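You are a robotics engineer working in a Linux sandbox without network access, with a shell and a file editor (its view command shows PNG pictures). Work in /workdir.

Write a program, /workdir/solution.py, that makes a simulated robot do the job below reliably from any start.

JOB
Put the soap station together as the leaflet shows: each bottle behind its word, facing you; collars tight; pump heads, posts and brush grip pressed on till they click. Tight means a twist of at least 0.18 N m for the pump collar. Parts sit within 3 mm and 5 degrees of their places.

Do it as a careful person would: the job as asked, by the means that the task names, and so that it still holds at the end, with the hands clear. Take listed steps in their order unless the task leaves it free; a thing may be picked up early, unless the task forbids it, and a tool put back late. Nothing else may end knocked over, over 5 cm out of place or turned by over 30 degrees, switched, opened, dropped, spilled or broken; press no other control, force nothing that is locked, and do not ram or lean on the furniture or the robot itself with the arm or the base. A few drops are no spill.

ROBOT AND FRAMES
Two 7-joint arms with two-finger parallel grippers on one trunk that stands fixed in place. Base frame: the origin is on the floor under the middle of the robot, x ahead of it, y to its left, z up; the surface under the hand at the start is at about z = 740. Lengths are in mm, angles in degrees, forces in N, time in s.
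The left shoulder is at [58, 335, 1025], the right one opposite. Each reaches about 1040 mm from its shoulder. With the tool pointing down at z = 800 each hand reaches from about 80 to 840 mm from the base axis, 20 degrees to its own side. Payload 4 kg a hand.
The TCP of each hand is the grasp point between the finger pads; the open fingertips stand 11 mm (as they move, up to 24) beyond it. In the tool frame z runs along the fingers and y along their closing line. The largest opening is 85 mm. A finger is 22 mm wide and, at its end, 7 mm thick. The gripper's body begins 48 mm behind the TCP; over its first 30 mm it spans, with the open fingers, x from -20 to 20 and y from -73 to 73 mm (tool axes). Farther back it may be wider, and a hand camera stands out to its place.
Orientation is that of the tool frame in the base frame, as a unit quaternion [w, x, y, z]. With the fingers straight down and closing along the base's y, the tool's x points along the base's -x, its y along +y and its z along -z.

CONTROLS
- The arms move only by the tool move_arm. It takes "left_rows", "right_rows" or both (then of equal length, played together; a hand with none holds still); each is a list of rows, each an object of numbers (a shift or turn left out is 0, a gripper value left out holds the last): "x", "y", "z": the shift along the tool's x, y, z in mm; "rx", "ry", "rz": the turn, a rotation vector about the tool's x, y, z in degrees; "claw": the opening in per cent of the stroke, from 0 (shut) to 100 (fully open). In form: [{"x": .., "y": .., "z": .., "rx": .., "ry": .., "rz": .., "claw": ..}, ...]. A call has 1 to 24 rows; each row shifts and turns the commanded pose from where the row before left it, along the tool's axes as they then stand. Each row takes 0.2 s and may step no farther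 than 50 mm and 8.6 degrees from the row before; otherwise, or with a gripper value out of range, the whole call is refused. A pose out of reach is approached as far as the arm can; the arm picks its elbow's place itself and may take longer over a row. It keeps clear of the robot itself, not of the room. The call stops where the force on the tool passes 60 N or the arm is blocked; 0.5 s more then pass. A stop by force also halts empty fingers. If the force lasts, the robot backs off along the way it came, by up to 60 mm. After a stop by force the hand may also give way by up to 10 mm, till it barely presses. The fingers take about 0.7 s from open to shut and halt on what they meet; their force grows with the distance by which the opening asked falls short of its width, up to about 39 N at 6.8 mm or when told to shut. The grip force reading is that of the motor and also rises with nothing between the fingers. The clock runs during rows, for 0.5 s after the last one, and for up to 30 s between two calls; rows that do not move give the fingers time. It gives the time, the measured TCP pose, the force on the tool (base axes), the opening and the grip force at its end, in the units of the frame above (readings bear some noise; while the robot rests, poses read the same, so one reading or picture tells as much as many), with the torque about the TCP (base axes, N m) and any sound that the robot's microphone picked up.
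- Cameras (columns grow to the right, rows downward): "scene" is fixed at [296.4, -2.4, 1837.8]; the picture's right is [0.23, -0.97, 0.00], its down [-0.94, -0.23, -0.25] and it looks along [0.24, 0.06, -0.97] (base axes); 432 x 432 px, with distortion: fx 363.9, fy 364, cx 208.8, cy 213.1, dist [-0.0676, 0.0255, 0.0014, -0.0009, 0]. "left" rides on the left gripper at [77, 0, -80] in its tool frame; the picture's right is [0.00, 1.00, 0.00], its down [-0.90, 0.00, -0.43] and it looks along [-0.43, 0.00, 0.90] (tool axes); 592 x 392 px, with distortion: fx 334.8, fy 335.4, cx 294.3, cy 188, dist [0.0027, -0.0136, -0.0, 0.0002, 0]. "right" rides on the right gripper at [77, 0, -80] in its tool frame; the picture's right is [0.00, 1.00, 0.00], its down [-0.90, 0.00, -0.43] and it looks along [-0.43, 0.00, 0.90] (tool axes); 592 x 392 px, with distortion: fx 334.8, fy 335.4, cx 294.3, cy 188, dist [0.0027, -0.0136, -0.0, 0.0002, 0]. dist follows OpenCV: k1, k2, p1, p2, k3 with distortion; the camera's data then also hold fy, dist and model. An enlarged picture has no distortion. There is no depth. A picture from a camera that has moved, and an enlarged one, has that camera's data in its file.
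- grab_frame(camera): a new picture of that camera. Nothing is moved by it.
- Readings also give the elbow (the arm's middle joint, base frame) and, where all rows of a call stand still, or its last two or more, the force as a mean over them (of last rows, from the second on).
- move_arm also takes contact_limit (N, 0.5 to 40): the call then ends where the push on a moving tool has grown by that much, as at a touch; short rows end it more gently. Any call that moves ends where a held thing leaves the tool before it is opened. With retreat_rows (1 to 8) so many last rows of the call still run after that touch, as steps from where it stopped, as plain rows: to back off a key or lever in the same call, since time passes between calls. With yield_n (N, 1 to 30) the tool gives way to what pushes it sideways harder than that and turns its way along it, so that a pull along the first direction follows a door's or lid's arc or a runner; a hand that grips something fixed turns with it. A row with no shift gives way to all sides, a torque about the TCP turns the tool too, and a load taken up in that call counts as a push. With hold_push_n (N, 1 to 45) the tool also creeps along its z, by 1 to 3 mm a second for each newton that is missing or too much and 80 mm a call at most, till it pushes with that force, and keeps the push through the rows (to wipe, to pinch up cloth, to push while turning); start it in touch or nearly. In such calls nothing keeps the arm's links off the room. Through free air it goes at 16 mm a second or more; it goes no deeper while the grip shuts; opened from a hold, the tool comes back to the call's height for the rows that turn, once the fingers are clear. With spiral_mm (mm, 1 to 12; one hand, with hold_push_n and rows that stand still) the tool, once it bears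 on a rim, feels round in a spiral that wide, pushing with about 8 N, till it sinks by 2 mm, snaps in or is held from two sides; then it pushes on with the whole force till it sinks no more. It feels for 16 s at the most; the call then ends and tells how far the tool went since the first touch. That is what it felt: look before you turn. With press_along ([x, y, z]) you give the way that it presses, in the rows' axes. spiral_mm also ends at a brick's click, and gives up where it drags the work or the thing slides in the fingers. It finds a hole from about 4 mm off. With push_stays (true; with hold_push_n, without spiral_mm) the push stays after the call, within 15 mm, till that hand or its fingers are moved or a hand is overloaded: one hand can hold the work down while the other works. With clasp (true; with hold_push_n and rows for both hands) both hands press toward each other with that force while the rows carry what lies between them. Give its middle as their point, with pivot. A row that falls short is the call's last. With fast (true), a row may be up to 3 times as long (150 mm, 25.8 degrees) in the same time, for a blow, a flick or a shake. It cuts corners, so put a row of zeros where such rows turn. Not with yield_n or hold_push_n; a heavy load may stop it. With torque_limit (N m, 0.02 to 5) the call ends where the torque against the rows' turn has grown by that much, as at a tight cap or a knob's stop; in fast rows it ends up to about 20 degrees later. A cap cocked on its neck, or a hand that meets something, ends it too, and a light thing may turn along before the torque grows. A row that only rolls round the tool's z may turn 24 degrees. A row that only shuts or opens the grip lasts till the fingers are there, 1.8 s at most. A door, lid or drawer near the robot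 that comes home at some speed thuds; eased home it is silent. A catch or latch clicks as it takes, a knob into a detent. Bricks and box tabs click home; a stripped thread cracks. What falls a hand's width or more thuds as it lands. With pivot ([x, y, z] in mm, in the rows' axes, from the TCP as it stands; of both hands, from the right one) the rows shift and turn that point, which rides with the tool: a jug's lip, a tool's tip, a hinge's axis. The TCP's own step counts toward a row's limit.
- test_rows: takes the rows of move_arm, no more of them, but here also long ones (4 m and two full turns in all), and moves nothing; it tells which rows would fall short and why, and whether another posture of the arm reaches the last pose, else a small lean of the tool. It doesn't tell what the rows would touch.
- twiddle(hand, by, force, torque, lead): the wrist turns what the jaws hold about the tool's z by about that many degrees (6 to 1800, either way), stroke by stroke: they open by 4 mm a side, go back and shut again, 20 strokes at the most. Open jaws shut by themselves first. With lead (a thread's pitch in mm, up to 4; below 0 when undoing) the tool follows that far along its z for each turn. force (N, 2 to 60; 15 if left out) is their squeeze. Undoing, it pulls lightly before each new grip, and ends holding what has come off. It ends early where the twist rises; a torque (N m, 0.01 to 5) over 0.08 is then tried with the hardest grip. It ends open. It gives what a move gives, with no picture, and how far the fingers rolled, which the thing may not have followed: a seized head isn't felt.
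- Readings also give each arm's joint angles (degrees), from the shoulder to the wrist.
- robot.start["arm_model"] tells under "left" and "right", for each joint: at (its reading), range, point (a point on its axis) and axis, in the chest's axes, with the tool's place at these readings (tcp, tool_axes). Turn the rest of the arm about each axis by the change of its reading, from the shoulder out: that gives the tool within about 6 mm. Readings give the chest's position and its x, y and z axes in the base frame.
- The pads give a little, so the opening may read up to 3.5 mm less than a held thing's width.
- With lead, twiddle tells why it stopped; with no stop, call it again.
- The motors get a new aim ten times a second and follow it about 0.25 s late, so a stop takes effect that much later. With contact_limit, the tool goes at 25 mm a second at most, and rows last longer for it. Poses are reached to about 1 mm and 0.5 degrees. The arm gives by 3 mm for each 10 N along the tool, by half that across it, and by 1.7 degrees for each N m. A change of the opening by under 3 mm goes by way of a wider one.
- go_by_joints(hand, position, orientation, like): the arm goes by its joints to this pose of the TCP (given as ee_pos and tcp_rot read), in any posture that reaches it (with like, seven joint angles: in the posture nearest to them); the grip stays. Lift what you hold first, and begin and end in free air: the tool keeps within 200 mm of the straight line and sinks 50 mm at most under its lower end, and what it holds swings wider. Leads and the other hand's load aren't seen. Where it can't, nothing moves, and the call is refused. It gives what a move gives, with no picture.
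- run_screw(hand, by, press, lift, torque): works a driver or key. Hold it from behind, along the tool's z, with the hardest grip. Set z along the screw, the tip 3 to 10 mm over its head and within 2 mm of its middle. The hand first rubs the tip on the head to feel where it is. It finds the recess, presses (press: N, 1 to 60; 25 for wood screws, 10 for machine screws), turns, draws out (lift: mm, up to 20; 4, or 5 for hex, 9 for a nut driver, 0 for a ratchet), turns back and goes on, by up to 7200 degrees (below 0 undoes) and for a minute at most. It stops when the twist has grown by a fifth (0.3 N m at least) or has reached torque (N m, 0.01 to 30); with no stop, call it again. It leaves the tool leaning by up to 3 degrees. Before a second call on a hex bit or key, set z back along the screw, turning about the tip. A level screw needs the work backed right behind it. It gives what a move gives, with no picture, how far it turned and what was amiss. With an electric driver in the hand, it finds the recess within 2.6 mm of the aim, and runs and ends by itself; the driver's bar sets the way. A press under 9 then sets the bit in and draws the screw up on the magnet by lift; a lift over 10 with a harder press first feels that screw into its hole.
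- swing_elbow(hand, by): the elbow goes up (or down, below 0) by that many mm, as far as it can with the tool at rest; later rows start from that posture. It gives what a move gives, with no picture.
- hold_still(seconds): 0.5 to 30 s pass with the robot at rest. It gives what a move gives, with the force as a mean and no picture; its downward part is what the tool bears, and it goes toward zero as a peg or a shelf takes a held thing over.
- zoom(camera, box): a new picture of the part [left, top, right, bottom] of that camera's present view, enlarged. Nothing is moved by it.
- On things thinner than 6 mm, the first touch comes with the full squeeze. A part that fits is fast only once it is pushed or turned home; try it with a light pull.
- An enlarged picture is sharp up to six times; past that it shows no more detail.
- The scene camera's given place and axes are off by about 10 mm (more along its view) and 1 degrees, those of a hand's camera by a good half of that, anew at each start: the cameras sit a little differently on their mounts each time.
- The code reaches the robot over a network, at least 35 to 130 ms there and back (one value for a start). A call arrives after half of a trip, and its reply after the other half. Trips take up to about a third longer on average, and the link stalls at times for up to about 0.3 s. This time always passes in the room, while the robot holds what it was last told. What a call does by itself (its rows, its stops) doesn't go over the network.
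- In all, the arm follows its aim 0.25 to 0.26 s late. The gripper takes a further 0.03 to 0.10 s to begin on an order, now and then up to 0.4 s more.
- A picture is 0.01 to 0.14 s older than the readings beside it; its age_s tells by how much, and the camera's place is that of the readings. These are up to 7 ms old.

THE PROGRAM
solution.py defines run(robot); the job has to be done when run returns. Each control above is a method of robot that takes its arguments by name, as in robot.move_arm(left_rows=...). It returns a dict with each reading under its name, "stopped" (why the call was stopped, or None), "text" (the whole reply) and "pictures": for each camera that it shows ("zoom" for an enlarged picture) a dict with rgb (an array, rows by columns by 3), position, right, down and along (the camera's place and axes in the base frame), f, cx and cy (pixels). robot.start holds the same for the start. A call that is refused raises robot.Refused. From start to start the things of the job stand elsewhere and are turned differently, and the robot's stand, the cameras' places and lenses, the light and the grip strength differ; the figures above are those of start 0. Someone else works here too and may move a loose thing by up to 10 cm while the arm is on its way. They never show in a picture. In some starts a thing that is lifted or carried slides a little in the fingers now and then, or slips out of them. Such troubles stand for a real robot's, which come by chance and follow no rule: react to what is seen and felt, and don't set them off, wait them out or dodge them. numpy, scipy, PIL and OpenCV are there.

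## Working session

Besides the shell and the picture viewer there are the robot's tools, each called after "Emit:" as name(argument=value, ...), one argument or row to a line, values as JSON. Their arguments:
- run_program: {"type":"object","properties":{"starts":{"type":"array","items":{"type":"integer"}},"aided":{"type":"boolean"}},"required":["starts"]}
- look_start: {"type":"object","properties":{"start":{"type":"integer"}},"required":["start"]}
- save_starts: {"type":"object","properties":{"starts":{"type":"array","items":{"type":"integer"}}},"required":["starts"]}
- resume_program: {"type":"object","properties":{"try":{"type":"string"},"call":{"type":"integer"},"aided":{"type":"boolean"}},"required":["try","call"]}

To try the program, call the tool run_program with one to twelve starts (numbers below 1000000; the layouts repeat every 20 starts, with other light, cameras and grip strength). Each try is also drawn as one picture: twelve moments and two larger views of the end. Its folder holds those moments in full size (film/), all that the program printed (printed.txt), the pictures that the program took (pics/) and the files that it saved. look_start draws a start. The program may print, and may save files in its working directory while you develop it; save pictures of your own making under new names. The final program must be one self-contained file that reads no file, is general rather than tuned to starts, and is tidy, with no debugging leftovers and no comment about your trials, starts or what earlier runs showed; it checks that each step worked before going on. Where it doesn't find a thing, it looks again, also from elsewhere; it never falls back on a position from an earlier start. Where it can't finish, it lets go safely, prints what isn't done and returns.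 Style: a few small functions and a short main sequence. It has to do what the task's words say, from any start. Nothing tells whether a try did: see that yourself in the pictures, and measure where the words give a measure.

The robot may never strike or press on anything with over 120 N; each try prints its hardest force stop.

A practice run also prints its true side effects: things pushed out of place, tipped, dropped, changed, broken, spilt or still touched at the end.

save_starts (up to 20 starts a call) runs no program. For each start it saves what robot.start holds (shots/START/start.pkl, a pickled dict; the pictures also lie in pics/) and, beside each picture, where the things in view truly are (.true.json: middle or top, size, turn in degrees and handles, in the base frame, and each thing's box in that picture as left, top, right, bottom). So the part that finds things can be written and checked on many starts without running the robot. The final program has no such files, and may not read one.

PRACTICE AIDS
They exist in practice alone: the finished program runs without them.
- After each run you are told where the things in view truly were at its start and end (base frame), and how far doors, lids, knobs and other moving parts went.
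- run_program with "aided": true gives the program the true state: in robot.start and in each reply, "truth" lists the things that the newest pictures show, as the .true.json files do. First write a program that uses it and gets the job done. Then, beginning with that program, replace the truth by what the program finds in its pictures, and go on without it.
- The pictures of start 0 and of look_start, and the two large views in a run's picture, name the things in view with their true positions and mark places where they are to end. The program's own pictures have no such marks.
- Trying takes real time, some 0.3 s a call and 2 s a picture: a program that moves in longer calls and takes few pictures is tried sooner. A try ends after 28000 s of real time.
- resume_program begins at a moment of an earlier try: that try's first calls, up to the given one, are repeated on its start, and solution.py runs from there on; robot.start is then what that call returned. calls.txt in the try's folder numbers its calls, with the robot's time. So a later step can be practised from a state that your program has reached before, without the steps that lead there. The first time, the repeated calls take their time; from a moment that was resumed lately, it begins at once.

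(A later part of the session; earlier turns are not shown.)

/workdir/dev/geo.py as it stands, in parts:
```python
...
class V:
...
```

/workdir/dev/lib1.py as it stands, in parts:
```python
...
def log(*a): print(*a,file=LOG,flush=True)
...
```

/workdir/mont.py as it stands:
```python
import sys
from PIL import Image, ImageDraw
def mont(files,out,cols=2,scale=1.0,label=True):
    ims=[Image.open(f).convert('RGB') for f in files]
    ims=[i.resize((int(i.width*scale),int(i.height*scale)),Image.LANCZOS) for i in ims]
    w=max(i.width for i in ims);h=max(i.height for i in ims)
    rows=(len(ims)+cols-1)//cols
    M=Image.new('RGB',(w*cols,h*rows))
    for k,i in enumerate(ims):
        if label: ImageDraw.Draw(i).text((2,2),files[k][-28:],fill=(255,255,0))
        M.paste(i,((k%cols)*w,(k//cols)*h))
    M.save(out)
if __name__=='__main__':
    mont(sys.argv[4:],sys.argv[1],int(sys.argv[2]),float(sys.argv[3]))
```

View /tmp/m.png

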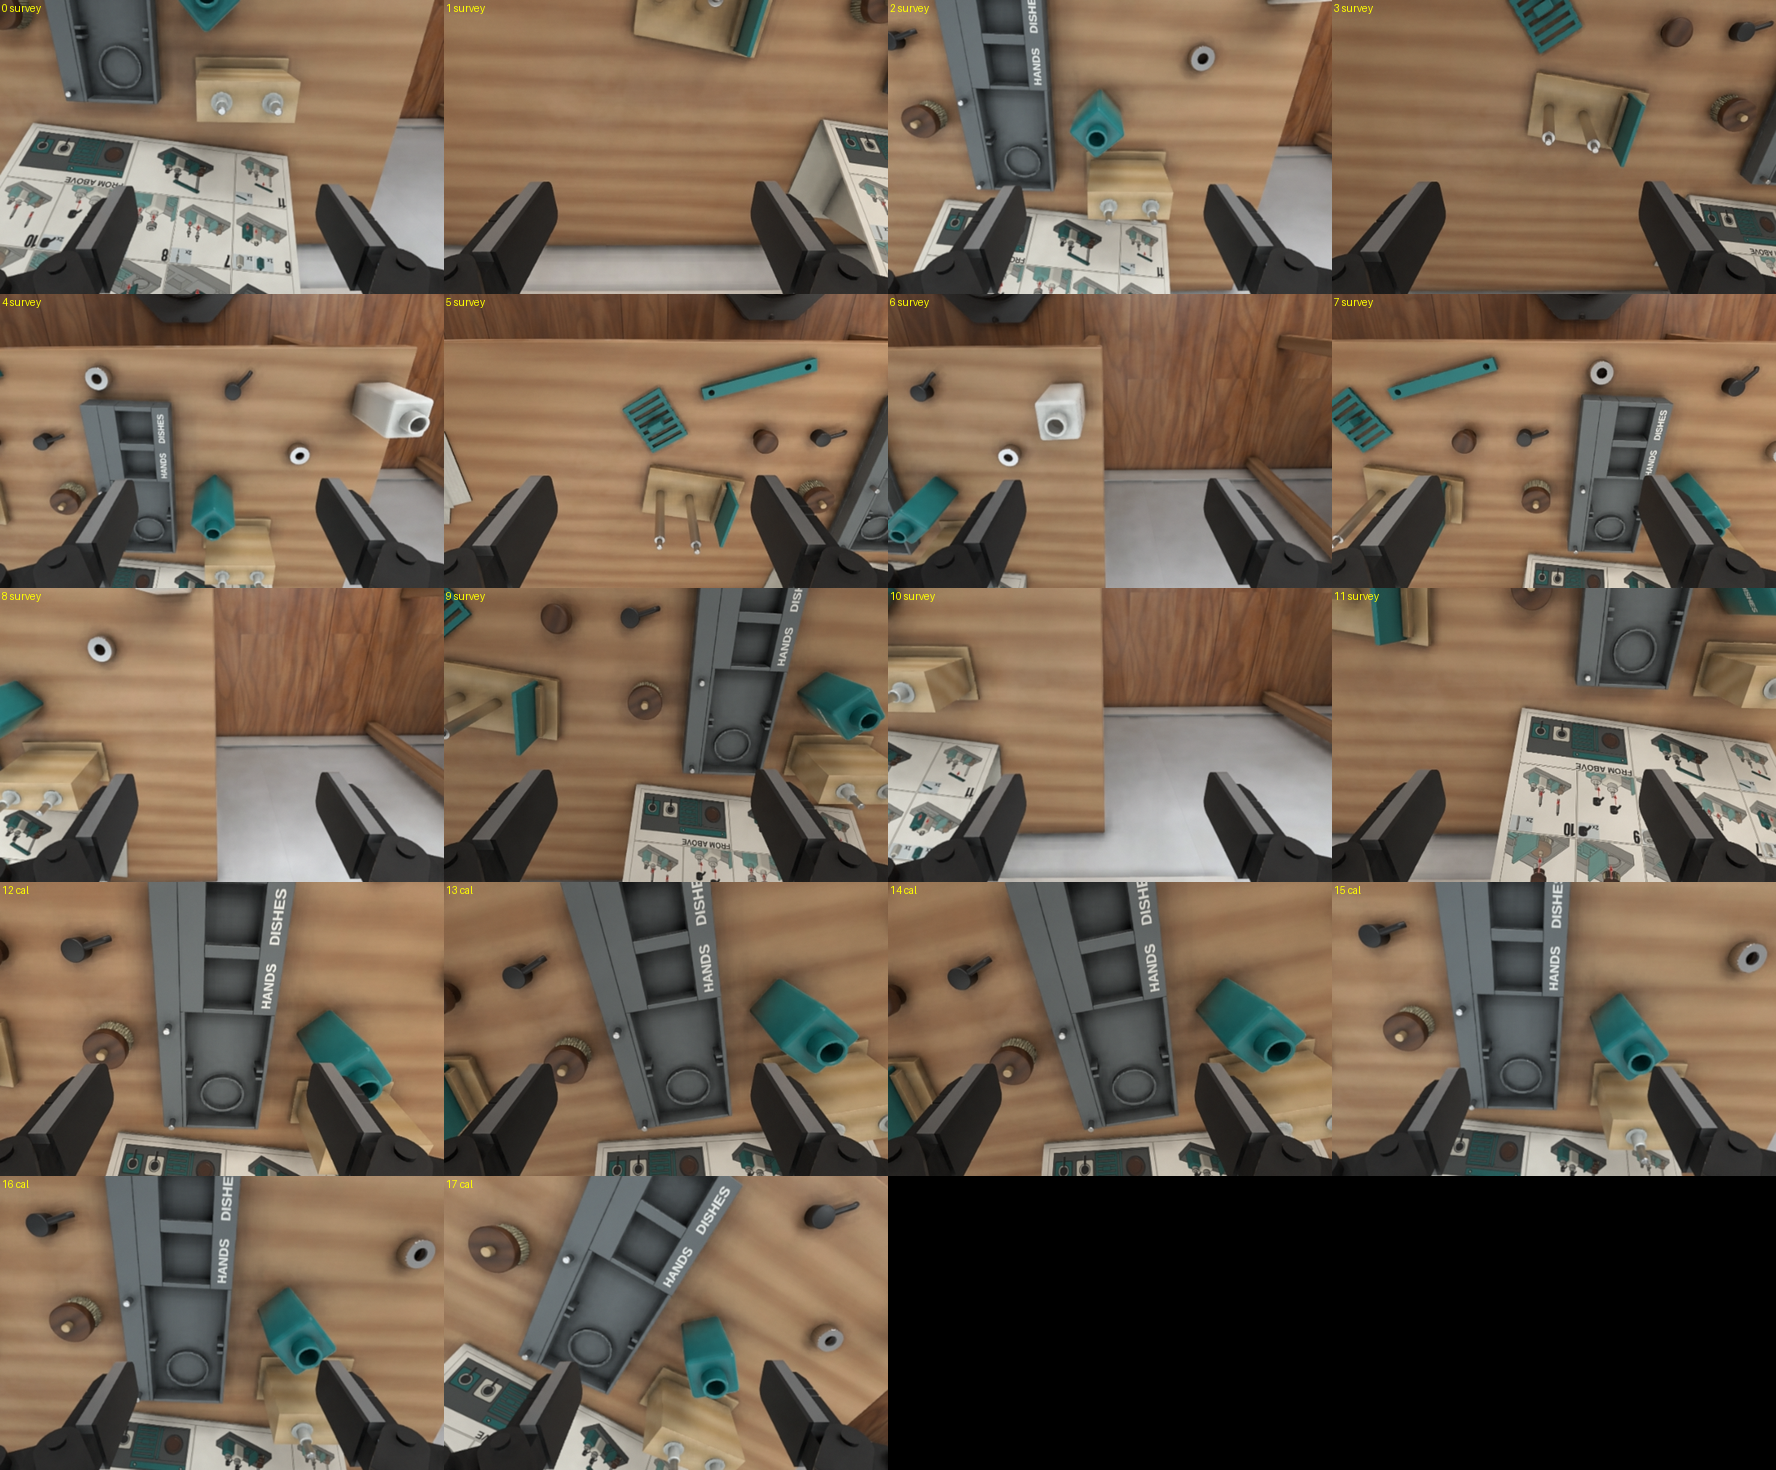

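```bash
cd /workdir
python3 - <<'E'
import sys,pickle,json; sys.path.insert(0,'dev')
from geo import *
for s in range(20):
    st=pickle.load(open(f'shots/{s}/start.pkl','rb'))
    o=''
    for c in('left','right'):
        im=st['pictures'][c]['rgb'].astype(np.float32)+1; v=V(st['pictures'][c])
        a=np.log(im[...,0]/im[...,1]);b=np.log(im[...,1]/im[...,2]); m=(a>.1)&(b>.1)&(im[...,1]>60); m[250:]=0
        o+=f" |{c[0]} j3,5,6,7 {[int(st[c+'_joint angles'][i]) for i in(2,4,5,6)]} tab {np.median(a[m]):.2f} {np.median(b[m]):.2f} G{np.median(im[...,1][m]):.0f} pad {a[285:295,128:134].mean():.2f} {b[285:295,128:134].mean():.2f}"
    print(s,o)
E
python3 mont.py /tmp/m.png 5 0.6 shots/{0,1,2,3,5,6,7,8,9,10,11,12,13,14,15,16,17,18,19}/pics/000_left.png shots/15/pics/000_right.png
```

```text
0  |l j3,5,6,7 [-38, 14, 71, 157] tab 0.23 0.27 G126 pad 0.00 0.02 |r j3,5,6,7 [-50, 24, 78, 141] tab 0.25 0.29 G134 pad 0.04 0.05
1  |l j3,5,6,7 [-51, 25, 76, 141] tab 0.22 0.27 G130 pad 0.05 0.04 |r j3,5,6,7 [-42, 21, 78, 143] tab 0.18 0.23 G156 pad 0.03 0.04
2  |l j3,5,6,7 [7, -2, 75, 137] tab 0.21 0.27 G162 pad 0.01 0.05 |r j3,5,6,7 [53, -18, 86, -142] tab 0.23 0.28 G139 pad 0.05 0.05
3  |l j3,5,6,7 [-92, 32, 88, 145] tab 0.22 0.24 G149 pad 0.05 0.03 |r j3,5,6,7 [-6, 2, 72, 134] tab 0.27 0.29 G129 pad 0.07 0.02
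4  |l j3,5,6,7 [-26, 14, 89, 142] tab 0.22 0.33 G117 pad 0.02 0.08 |r j3,5,6,7 [-91, 38, 88, 137] tab 0.25 0.33 G117 pad 0.06 0.11
5  |l j3,5,6,7 [-39, 19, 81, 143] tab 0.26 0.32 G118 pad 0.03 0.04 |r j3,5,6,7 [-50, 25, 74, 141] tab 0.24 0.32 G108 pad 0.02 0.05
6  |l j3,5,6,7 [-53, 23, 80, 144] tab 0.22 0.23 G153 pad 0.03 0.02 |r j3,5,6,7 [-46, 21, 80, 144] tab 0.22 0.22 G153 pad -0.01 0.00
7  |l j3,5,6,7 [-23, 13, 79, 142] tab 0.20 0.24 G136 pad 0.03 0.04 |r j3,5,6,7 [51, -20, 77, -156] tab 0.31 0.32 G174 pad 0.10 0.06
8  |l j3,5,6,7 [61, -25, 82, -152] tab 0.32 0.38 G114 pad 0.08 0.08 |r j3,5,6,7 [-47, 23, 77, 141] tab 0.27 0.33 G113 pad 0.06 0.09
9  |l j3,5,6,7 [-21, 8, 84, 141] tab 0.22 0.28 G131 pad 0.03 0.05 |r j3,5,6,7 [-73, 17, 85, 143] tab 0.21 0.27 G146 pad 0.01 0.02
10  |l j3,5,6,7 [-52, 24, 78, 142] tab 0.22 0.32 G142 pad 0.02 0.06 |r j3,5,6,7 [-54, 25, 74, 143] tab 0.22 0.30 G115 pad 0.06 0.11
11  |l j3,5,6,7 [-26, 9, 72, 159] tab 0.26 0.34 G141 pad 0.07 0.10 |r j3,5,6,7 [-39, 12, 79, 141] tab 0.21 0.31 G150 pad -0.02 0.04
12  |l j3,5,6,7 [-23, 8, 85, 142] tab 0.25 0.33 G127 pad 0.02 0.07 |r j3,5,6,7 [-82, 30, 91, 145] tab 0.23 0.33 G111 pad 0.02 0.09
13  |l j3,5,6,7 [-30, 8, 82, 147] tab 0.25 0.28 G146 pad 0.05 0.05 |r j3,5,6,7 [-63, 26, 82, 144] tab 0.23 0.27 G126 pad 0.06 0.06
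14  |l j3,5,6,7 [-51, 16, 83, 156] tab 0.27 0.31 G137 pad 0.09 0.06 |r j3,5,6,7 [-26, 8, 83, 142] tab 0.29 0.32 G147 pad 0.07 0.05
15  |l j3,5,6,7 [-32, 12, 80, 138] tab 0.20 0.25 G147 pad -0.02 0.03 |r j3,5,6,7 [-74, 32, 86, 139] tab 0.15 0.22 G159 pad 0.09 0.17
16  |l j3,5,6,7 [-26, 8, 80, 161] tab 0.23 0.31 G132 pad 0.02 0.04 |r j3,5,6,7 [-29, 12, 76, 138] tab 0.20 0.25 G130 pad -0.03 -0.03
17  |l j3,5,6,7 [-46, 16, 83, 153] tab 0.25 0.31 G130 pad -0.01 0.03 |r j3,5,6,7 [-40, 20, 79, 142] tab 0.23 0.28 G123 pad -0.01 0.01
18  |l j3,5,6,7 [-36, 19, 77, 142] tab 0.24 0.26 G149 pad -0.10 0.02 |r j3,5,6,7 [-72, 28, 90, 144] tab 0.29 0.30 G140 pad 0.11 0.06
19  |l j3,5,6,7 [80, 42, 101, 130] tab 0.29 0.34 G135 pad 0.11 0.10 |r j3,5,6,7 [-33, 12, 80, 140] tab 0.33 0.39 G139 pad 0.20 0.22
```

View /tmp/m.png

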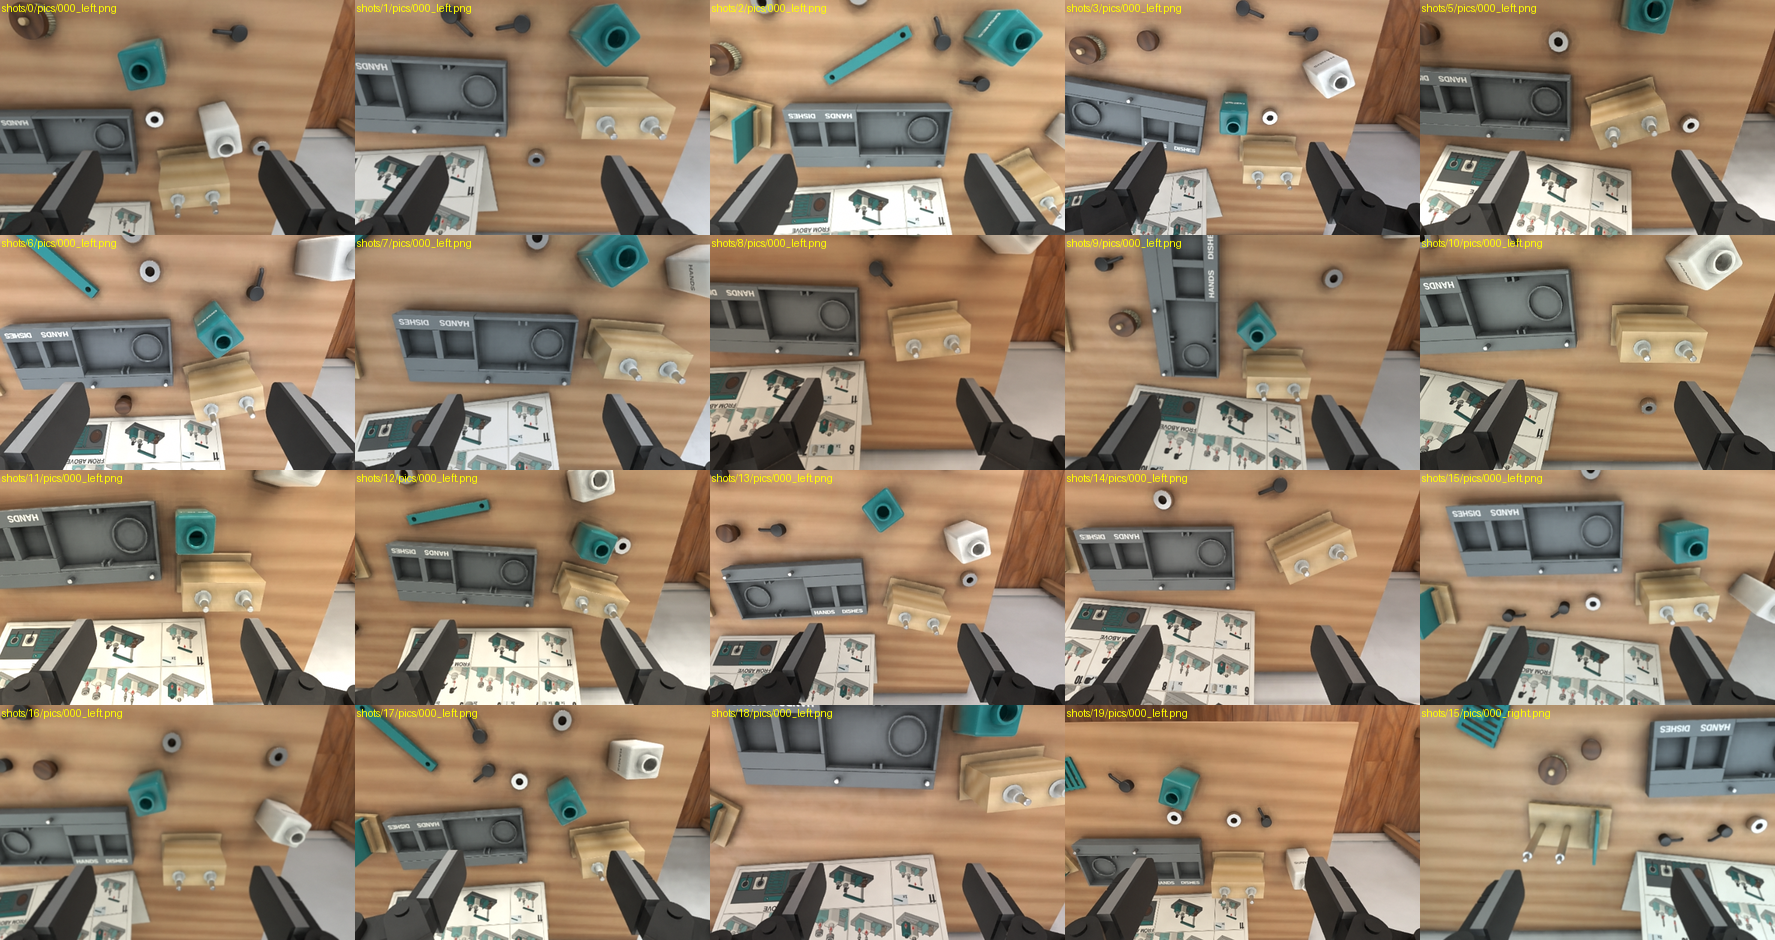

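```bash
cd /workdir; ls; ls dev; cat dev/lib1.py
```

```text
dev
mont.py
pics
runs
shots
solution.py
start0
C.pkl
ba.py
basefit.py
cal0.pkl
e1.py
e2.py
e3.py
e4.py
e5.py
e6.py
edge.py
geo.py
lib0.py
lib1.py
rect.py
show.py
import numpy as np, time, pickle
from scipy.spatial.transform import Rotation as Rot
np.set_printoptions(precision=1,suppress=True,linewidth=160)
LOG=open('log.txt','w')
def log(*a): print(*a,file=LOG,flush=True)
def pose(p=(0,0,0),yaw=0,R=None):
    T=np.eye(4); T[:3,:3]=Rot.from_euler('z',yaw,degrees=True).as_matrix() if R is None else R; T[:3,3]=p; return T
inv=np.linalg.inv
def tool(p,yaw,tilt=0): return pose(p,yaw)@pose(R=np.diag([-1.,1,-1])@Rot.from_euler('y',tilt,degrees=True).as_matrix())
def up(T,h): return pose((0,0,h))@T
MOUNT=pose((77,0,-79.8),R=Rot.from_euler('y',-25.42,degrees=True).as_matrix()@np.array([[0,-1,0],[1,0,0],[0,0,1]]))
def tip(w): return 24-57*(1-np.cos(np.arcsin(w/114-.087)))
SN=[]
class Arm:
    def __init__(s,robot,side,yaw=0):
        s.r=robot;s.side=side;s.bias=np.zeros(3);s.read(robot.start);s.fix(robot.start['pictures'][side]);s.yaw=0
    def fix(s,c):
        T=pose(c['position'],R=np.array([c['right'],c['down'],c['along']]).T)@inv(MOUNT); d=T[:3,3]-s.T[:3,3]; s.bias+=d; s.T[:3,3]+=d
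    def read(s,r):
        q=r[s.side+'_tcp_rot']; s.last=r
        s.T=pose(np.array(r[s.side+'_ee_pos'])+s.bias,R=Rot.from_quat([*q[1:],q[0]]).as_matrix()); s.F=np.array(r[s.side+'_force']); s.w=r[s.side+'_grip_width']
    def info(s,tag):
        r=s.last; extra=[l for l in r['text'].split('\n') if not l.startswith(('t:','right_','left_','chest','left joints','right joints'))]
        log(f"{r['t']:.0f} {tag}",s.T[:3,3],'F',s.F,'T',r[s.side+'_ft_torque'],'w',s.w,r[s.side+'_grip_force'],extra or '')
    def rows(s,rows,**kw):
        for i in range(0,len(rows),24):
            r=s.r.move_arm(**{s.side+'_rows':rows[i:i+24]},**kw); s.read(r)
            if r['stopped']: break
        return r
    def go(s,G,turn=None,claw=None,step=40,**kw):
        T=s.T; D=G[:3,:3]@T[:3,:3].T
        if turn is None: turn=np.degrees(np.arctan2(D[1,0],D[0,0]))
        rest=Rot.from_matrix(T[:3,:3].T@pose(yaw=-turn)[:3,:3]@G[:3,:3]).as_rotvec(); d=G[:3,3]-T[:3,3]
        n=int(max(1,np.ceil(1.2*max(np.linalg.norm(d)/step,(abs(turn)+np.degrees(np.linalg.norm(rest)))/7))))
        v=np.minimum(np.minimum(np.arange(n)+1,n-np.arange(n)),2.); t=np.cumsum(v)/v.sum(); rows=[];P=T
        for a in t:
            Q=pose(T[:3,3]+a*d,R=pose(yaw=a*turn)[:3,:3]@T[:3,:3]@Rot.from_rotvec(a*rest).as_matrix()); E=inv(P)@Q; P=Q
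            rows.append(dict(zip(('x','y','z','rx','ry','rz'),map(float,[*E[:3,3],*np.degrees(Rot.from_matrix(E[:3,:3]).as_rotvec())]))))
        if claw is not None: rows[0]['claw']=float(claw/.85)
        r=s.rows(rows,**kw)
        if not kw and np.linalg.norm(s.T[:3,3]-G[:3,3])>4: s.info('SHORT')
        return r
    def at(s,p,yaw,tilt=0,**kw):
        now=np.degrees(np.arctan2(-s.T[0,1],s.T[1,1])); now=s.yaw+(now-s.yaw+180)%360-180
        r=s.go(tool(p,yaw,tilt),yaw-now,**kw); s.yaw=yaw; return r
    def settle(s,G):
        for k in range(3):
            e=G[:3,3]-s.T[:3,3]
            if np.linalg.norm(e[:2])<.3: break
            s.go(G); log('   settle',e,G[:3,3]-s.T[:3,3])
    def claw(s,w): return s.rows([{'claw':float(w/.85)}])
    def snap(s,tag):
        g=s.r.grab_frame(camera=s.side); c=g['pictures'][s.side]; s.fix(c); SN.append(dict(tag=tag,side=s.side,pic=c,T=s.T.copy(),w=s.w,truth=g.get('truth'))); pickle.dump(SN,open('snaps.pkl','wb')); return g
```

```bash
cd /workdir; cat dev/geo.py dev/show.py dev/e5.py dev/e6.py dev/edge.py; cat mont.py
```

```text
import numpy as np,cv2,pickle
from scipy.spatial.transform import Rotation as Rot
from scipy.optimize import least_squares
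np.set_printoptions(precision=2,suppress=True,linewidth=160)
class V:
    def __init__(s,pic,cal=np.zeros(6)):
        s.rgb=pic['rgb']; R=np.array([pic['right'],pic['down'],pic['along']]).T
        u,_,vt=np.linalg.svd(R); s.R0=u@vt; s.c0=np.array(pic['position'],float)
        s.K=np.array([[pic['f'],0,pic['cx']],[0,pic.get('fy',pic['f']),pic['cy']],[0,0,1]]); s.D=np.array(pic.get('dist',[0]*5),float); s.set(cal)
    def set(s,cal):
        s.R=s.R0@Rot.from_rotvec(np.radians(cal[3:])).as_matrix(); s.c=s.c0+s.R0@cal[:3]; return s
    def proj(s,P):
        q=(np.asarray(P,float)-s.c)@s.R; x=q[...,0]/q[...,2]; y=q[...,1]/q[...,2]; r=np.minimum(x*x+y*y,2); k1,k2,p1,p2,_=s.D
        k=1+k1*r+k2*r*r
        return np.stack([s.K[0,0]*(x*k+2*p1*x*y+p2*(r+2*x*x))+s.K[0,2],s.K[1,1]*(y*k+p1*(r+2*y*y)+2*p2*x*y)+s.K[1,2]],-1)
    def norm(s,uv): 
        n=cv2.undistortPoints(np.asarray(uv,float).reshape(-1,1,2),s.K,s.D).reshape(-1,2); return np.c_[n,np.ones(len(n))]
    def ray(s,uv): return s.norm(uv)@s.R.T
    def hit(s,uv,z):
        d=s.ray(uv); return s.c+d*((z-s.c[2])/d[:,2])[:,None]
    def sample(s,P):
        uv=s.proj(P).astype(np.float32); return cv2.remap(s.rgb,uv[...,0],uv[...,1],cv2.INTER_CUBIC)
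import pickle,sys,numpy as np
from PIL import Image,ImageDraw
def sheet(ims,labels,out,cols=3,scale=1):
    ims=[Image.fromarray(np.ascontiguousarray(i)) for i in ims]
    if scale!=1: ims=[i.resize((int(i.width*scale),int(i.height*scale)),Image.LANCZOS) for i in ims]
    w=max(i.width for i in ims);h=max(i.height for i in ims)
    M=Image.new('RGB',(w*cols,h*((len(ims)+cols-1)//cols)))
    for k,i in enumerate(ims):
        ImageDraw.Draw(i).text((2,2),str(labels[k]),fill=(255,255,0)); M.paste(i,((k%cols)*w,(k//cols)*h))
    M.save(out)
if __name__=='__main__':
    S=pickle.load(open(sys.argv[1],'rb')); tags=sys.argv[2].split(',')
    k=[i for i,s in enumerate(S) if s['tag'] in tags or str(i) in tags]
    sheet([S[i]['pic']['rgb'] for i in k],[f"{i} {S[i]['tag']}" for i in k],sys.argv[3] if len(sys.argv)>3 else '/tmp/m.png',int(sys.argv[4]) if len(sys.argv)>4 else 3,float(sys.argv[5]) if len(sys.argv)>5 else 1)
def run(robot):
    L=Arm(robot,'left'); R=Arm(robot,'right')
    B=pose((622.5,29,740),-90)
    def b(u,v,z): return (B@[u,v,z,1])[:3]
    def carry(A,tag,p,yaw,tipz,w,q,yaw2,depth,tilt=0,push=10,high=960,spiral=4):
        ax=lambda y: tool((0,0,0),y,tilt)[:3,2]
        g=np.array(p,float)+[0,0,tipz]-ax(yaw)*(tip(w)-(8 if tilt else 0)); g2=np.array(q,float)+[0,0,tipz]-ax(yaw2)*(tip(w)-(8 if tilt else 0))
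        if tilt: g[2]+=8; g2[2]+=8
        A.at([*g[:2],high],yaw,tilt,claw=w+16); A.snap(tag); A.at(g+[0,0,30],yaw,tilt); A.settle(tool(g+[0,0,30],yaw,tilt)); A.at(g,yaw,tilt,step=8,contact_limit=8); A.info(tag+' at')
        A.claw(0); A.info('shut'); A.snap(tag); A.at([*g[:2],high],yaw,tilt,step=25); A.info('lifted'); A.snap(tag)
        A.at([*g2[:2],high],yaw2,tilt,step=30); A.at(g2+[0,0,depth+6],yaw2,tilt,step=25); A.snap(tag); A.settle(tool(g2+[0,0,depth+6],yaw2,tilt)); A.info('above'); log('  expect',g2)
        A.at(g2-[0,0,4],yaw2,tilt,step=8,contact_limit=4); A.info('touch')
        pa=[float(x) for x in A.T[:3,:3].T@[0,0,-1]]
        if A.T[2,3]>g2[2]+2 and spiral:
            A.rows([{}]*2,hold_push_n=push,spiral_mm=spiral,press_along=pa); A.info('spiral')
        elif push>10:
            A.rows([{}]*10,hold_push_n=push,press_along=pa); A.info('push')
        A.snap(tag)
    def leave(A,w,high=960):
        A.claw(w); A.info('open'); G=A.T.copy(); G[2,3]=high; A.go(G); g=A.snap('left')
        log('   truth',[(t['name'],t['centre'],t['yaw'],t['tilt']) for t in g['truth'] if abs(t['centre'][0]-623)<66 and abs(t['centre'][1]-30)<150])
    L.at([400,400,1000],0)
    carry(R,'grate',(510,-423,740),-23,9,26,b(-16.15,-13,13.5),0,22); leave(R,40)
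    carry(R,'div',(601,-188,752),-4,38,6,b(-60,-13,13.5),0,22); leave(R,20)
    R.at([400,-400,1000],0)
    carry(L,'brush',(407.5,50.5,740),60,17,50,b(-105.2,-13,13.5),90,8); leave(L,60)
    carry(L,'grip',(736,63,740),0,10,36,b(-105.2,-13,13.5+33),0,12,tilt=-15,push=25,high=900); leave(L,50)
    carry(L,'white',(574,334,740),105+40,96,24,b(52.1,-13,13.5),40,22,high=990); leave(L,40)
    carry(L,'teal',(463,219.5,740),280-0,96,24,b(118.2,-13,13.5),0,22,high=990,tilt=-15); leave(L,40)
    carry(L,'insert',(679.6,324.5,836),0,4,14,b(52.1,-13,123.5),0,86,high=990,tilt=-15); leave(L,30,1000)
    carry(L,'collar',(573,223,740),30,2.5,33,b(52.1,-13,123.5-13),30,48,spiral=0); 
    r=robot.twiddle(hand='left',by=1080,lead=3,torque=0.25); L.read(r); L.info('twiddle'); leave(L,50)
    carry(L,'head',(426,360.6,740),85,2.5,25,b(52.1,-13,123.5+34-14),180,15,push=25); leave(L,40)
    L.at([400,400,1000],0)
    carry(R,'post',(597,-247.6,752),0,65,15,b(1.9,52,34.5),0,14,tilt=-20,push=25,high=1000); leave(R,30,1000)
    carry(R,'post',(593,-301,752),0,65,15,b(-138.1,52,34.5),0,14,tilt=-30,push=25,high=1000); leave(R,30,1000)
def run(robot):
    L=Arm(robot,'left'); R=Arm(robot,'right')
    def both(pl,pr):
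        n=int(np.ceil(max(np.linalg.norm(pl-L.T[:3,3]),np.linalg.norm(pr-R.T[:3,3]))/48))
        rows={A.side+'_rows':[dict(zip('xyz',map(float,A.T[:3,:3].T@(p-A.T[:3,3])/n)))]*n for A,p in((L,pl),(R,pr))}
        r=robot.move_arm(**rows); L.read(r);R.read(r)
        log(L.T[:3,3]-pl,R.T[:3,3]-pr,r['stopped'])
    truth=None
    for x,yl,yr in[(600,130,-430),(450,130,-430),(280,130,-430),(280,430,-130),(450,430,-130),(600,430,-130)]:
        both(np.array([x,yl,1040.]),np.array([x,yr,1040.])); L.snap('survey'); R.snap('survey')
    b=[t for s in SN for t in s['truth'] if 'base' in t['name']][0]['centre']
    for A,O,sg in((R,L,-1),(L,R,1)):
        if A is L: O.at([400,-430,1040],-90)
        for yaw,d in((0,60),(90,60),(180,60)):
            p=np.array([b[0]-d*np.cos(np.radians(yaw)),b[1]-sg*d*np.sin(np.radians(yaw)),950]); sh=np.array([58,sg*335,950]); r=np.linalg.norm(p-sh)
            if r>660: p=sh+(p-sh)*660/r
            A.at(p,sg*yaw); A.snap('cal')
import sys; sys.path.insert(0,'dev')
from rect import *
def circ(r,z,n=48,c=(0,0)):
    a=np.arange(n)*2*np.pi/n; return np.c_[c[0]+r*np.cos(a),c[1]+r*np.sin(a),np.full(n,z)],np.c_[-np.sin(a),np.cos(a),np.zeros(n)]
def seg(a,b,step=3):
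    a=np.array(a,float);b=np.array(b,float);L=np.linalg.norm(b-a);n=max(2,int(L/step)); t=(np.arange(n)+.5)/n
    return a+t[:,None]*(b-a),np.tile((b-a)/L,(n,1))
def cat(L): return np.vstack([l[0] for l in L]),np.vstack([l[1] for l in L])
def search(v,P,T,reach):
    if not hasattr(v,'lab'): v.lab=cv2.GaussianBlur(v.rgb.astype(np.float32),(0,0),0.8)
    uv=v.proj(P); t=v.proj(P+T*.3)-uv; n=np.c_[t[:,1],-t[:,0]]; n/=np.linalg.norm(n,axis=1)[:,None]
    s=np.arange(-reach-1,reach+1.01,.5); q=(uv[:,None]+n[:,None]*s[None,:,None]).astype(np.float32)
    pr=cv2.remap(v.lab,q[...,0],q[...,1],cv2.INTER_CUBIC); g=np.linalg.norm(pr[:,2:]-pr[:,:-2],axis=2); s=s[1:-1]
    k=np.argmax((g*np.exp(-.5*(s/reach)**2))[:,1:-1],1)+1; i=np.arange(len(P)); a,b,c=g[i,k-1],g[i,k],g[i,k+1]
    ok=(b>=a)&(b>=c)&(b>2.5)&(q[...,0].min(1)>1)&(q[...,0].max(1)<590)&(q[...,1].min(1)>1)&(q[...,1].max(1)<390)
    d=s[k]+.25*(a-c)/np.minimum(a+c-2*b,-1e-6)
    return uv+n*d[:,None],n,ok
def fit(views,model,x0,reaches=(12,6,3,3),draw=None):
    x=np.array(x0,float)
    for r in reaches:
        obs=[search(v,*model(x,v),r) for v in views]
        def res(x): return np.concatenate([(((v.proj(model(x,v)[0])-o[0])*o[1]).sum(1))[o[2]] for v,o in zip(views,obs)]+[(x-x0)*.01])
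        x=least_squares(res,x,loss='cauchy',f_scale=r/5).x
    return x,np.median(abs(res(x)))
def overlay(v,P):
    im=v.rgb.copy()
    for p in v.proj(P): cv2.circle(im,(int(p[0]*16),int(p[1]*16)),8,(255,0,0),-1,cv2.LINE_AA,4)
    return im
import sys
from PIL import Image, ImageDraw
def mont(files,out,cols=2,scale=1.0,label=True):
    ims=[Image.open(f).convert('RGB') for f in files]
    ims=[i.resize((int(i.width*scale),int(i.height*scale)),Image.LANCZOS) for i in ims]
    w=max(i.width for i in ims);h=max(i.height for i in ims)
    rows=(len(ims)+cols-1)//cols
    M=Image.new('RGB',(w*cols,h*rows))
    for k,i in enumerate(ims):
        if label: ImageDraw.Draw(i).text((2,2),files[k][-28:],fill=(255,255,0))
        M.paste(i,((k%cols)*w,(k//cols)*h))
    M.save(out)
if __name__=='__main__':
    mont(sys.argv[4:],sys.argv[1],int(sys.argv[2]),float(sys.argv[3]))
```

View /workdir/start0/pics/000_scene.png

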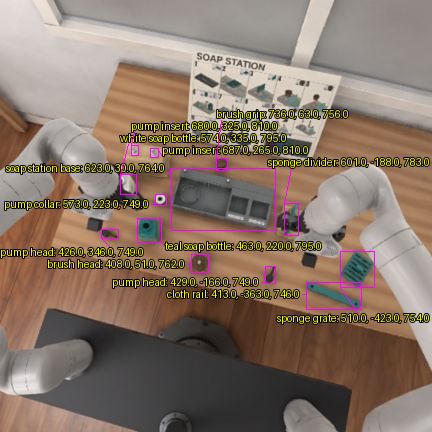

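```bash
cd /workdir; python dev/show.py runs/009_start20/snaps.pkl survey /tmp/m.png 3 1; python - <<'E'
import pickle
S=pickle.load(open('runs/009_start20/snaps.pkl','rb'))
for t in S[0]['truth'][:4]: print(t)
print({k:(v if k!='rgb' else v.shape) for k,v in S[0]['pic'].items()})
E
ls runs; ls shots/0 shots/0/pics
```

```text
{'name': 'soap station base', 'centre': [623.0, 30.0, 764.0], 'size': [304.0, 130.0, 48.0], 'yaw': -90.0, 'tilt': 0, 'foot_top_z': [740.0, 788.0]}
{'name': 'white soap bottle', 'centre': [574.0, 335.0, 795.0], 'size': [52.0, 52.0, 110.0], 'yaw': 15.0, 'tilt': 0, 'foot_top_z': [740.0, 850.0]}
{'name': 'pump insert', 'centre': [679.0, 325.0, 810.0], 'size': [25.0, 25.0, 120.0], 'yaw': 97.0, 'tilt': 0, 'foot_top_z': [750.0, 870.0]}
{'name': 'teal soap bottle', 'centre': [463.0, 220.0, 795.0], 'size': [52.0, 52.0, 110.0], 'yaw': -170.0, 'tilt': 0, 'foot_top_z': [740.0, 850.0]}
{'position': array([ 524.6,  131.3, 1120.2]), 'right': array([-0.0023,  1.    , -0.0041]), 'down': array([0.9022, 0.0038, 0.4312]), 'along': array([ 0.4312, -0.0026, -0.9022]), 'f': 334.8, 'cx': 294.3, 'cy': 188.0, 'fy': 335.4, 'dist': array([ 0.0027, -0.0136, -0.    ,  0.0002,  0.    ]), 'model': 'radial', 'age_s': 0.034, 'rgb': (392, 592, 3)}
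002_start0
003_start4
004_start0
005_start0
006_start0
007_start4
008_start0
009_start20
009_start22
009_start23
009_start29
009_start34
009_start39
shots/0:
pics
start.pkl

shots/0/pics:
000_left.json
000_left.png
000_left.true.json
000_right.json
000_right.png
000_right.true.json
000_scene.json
000_scene.png
000_scene.true.json
```

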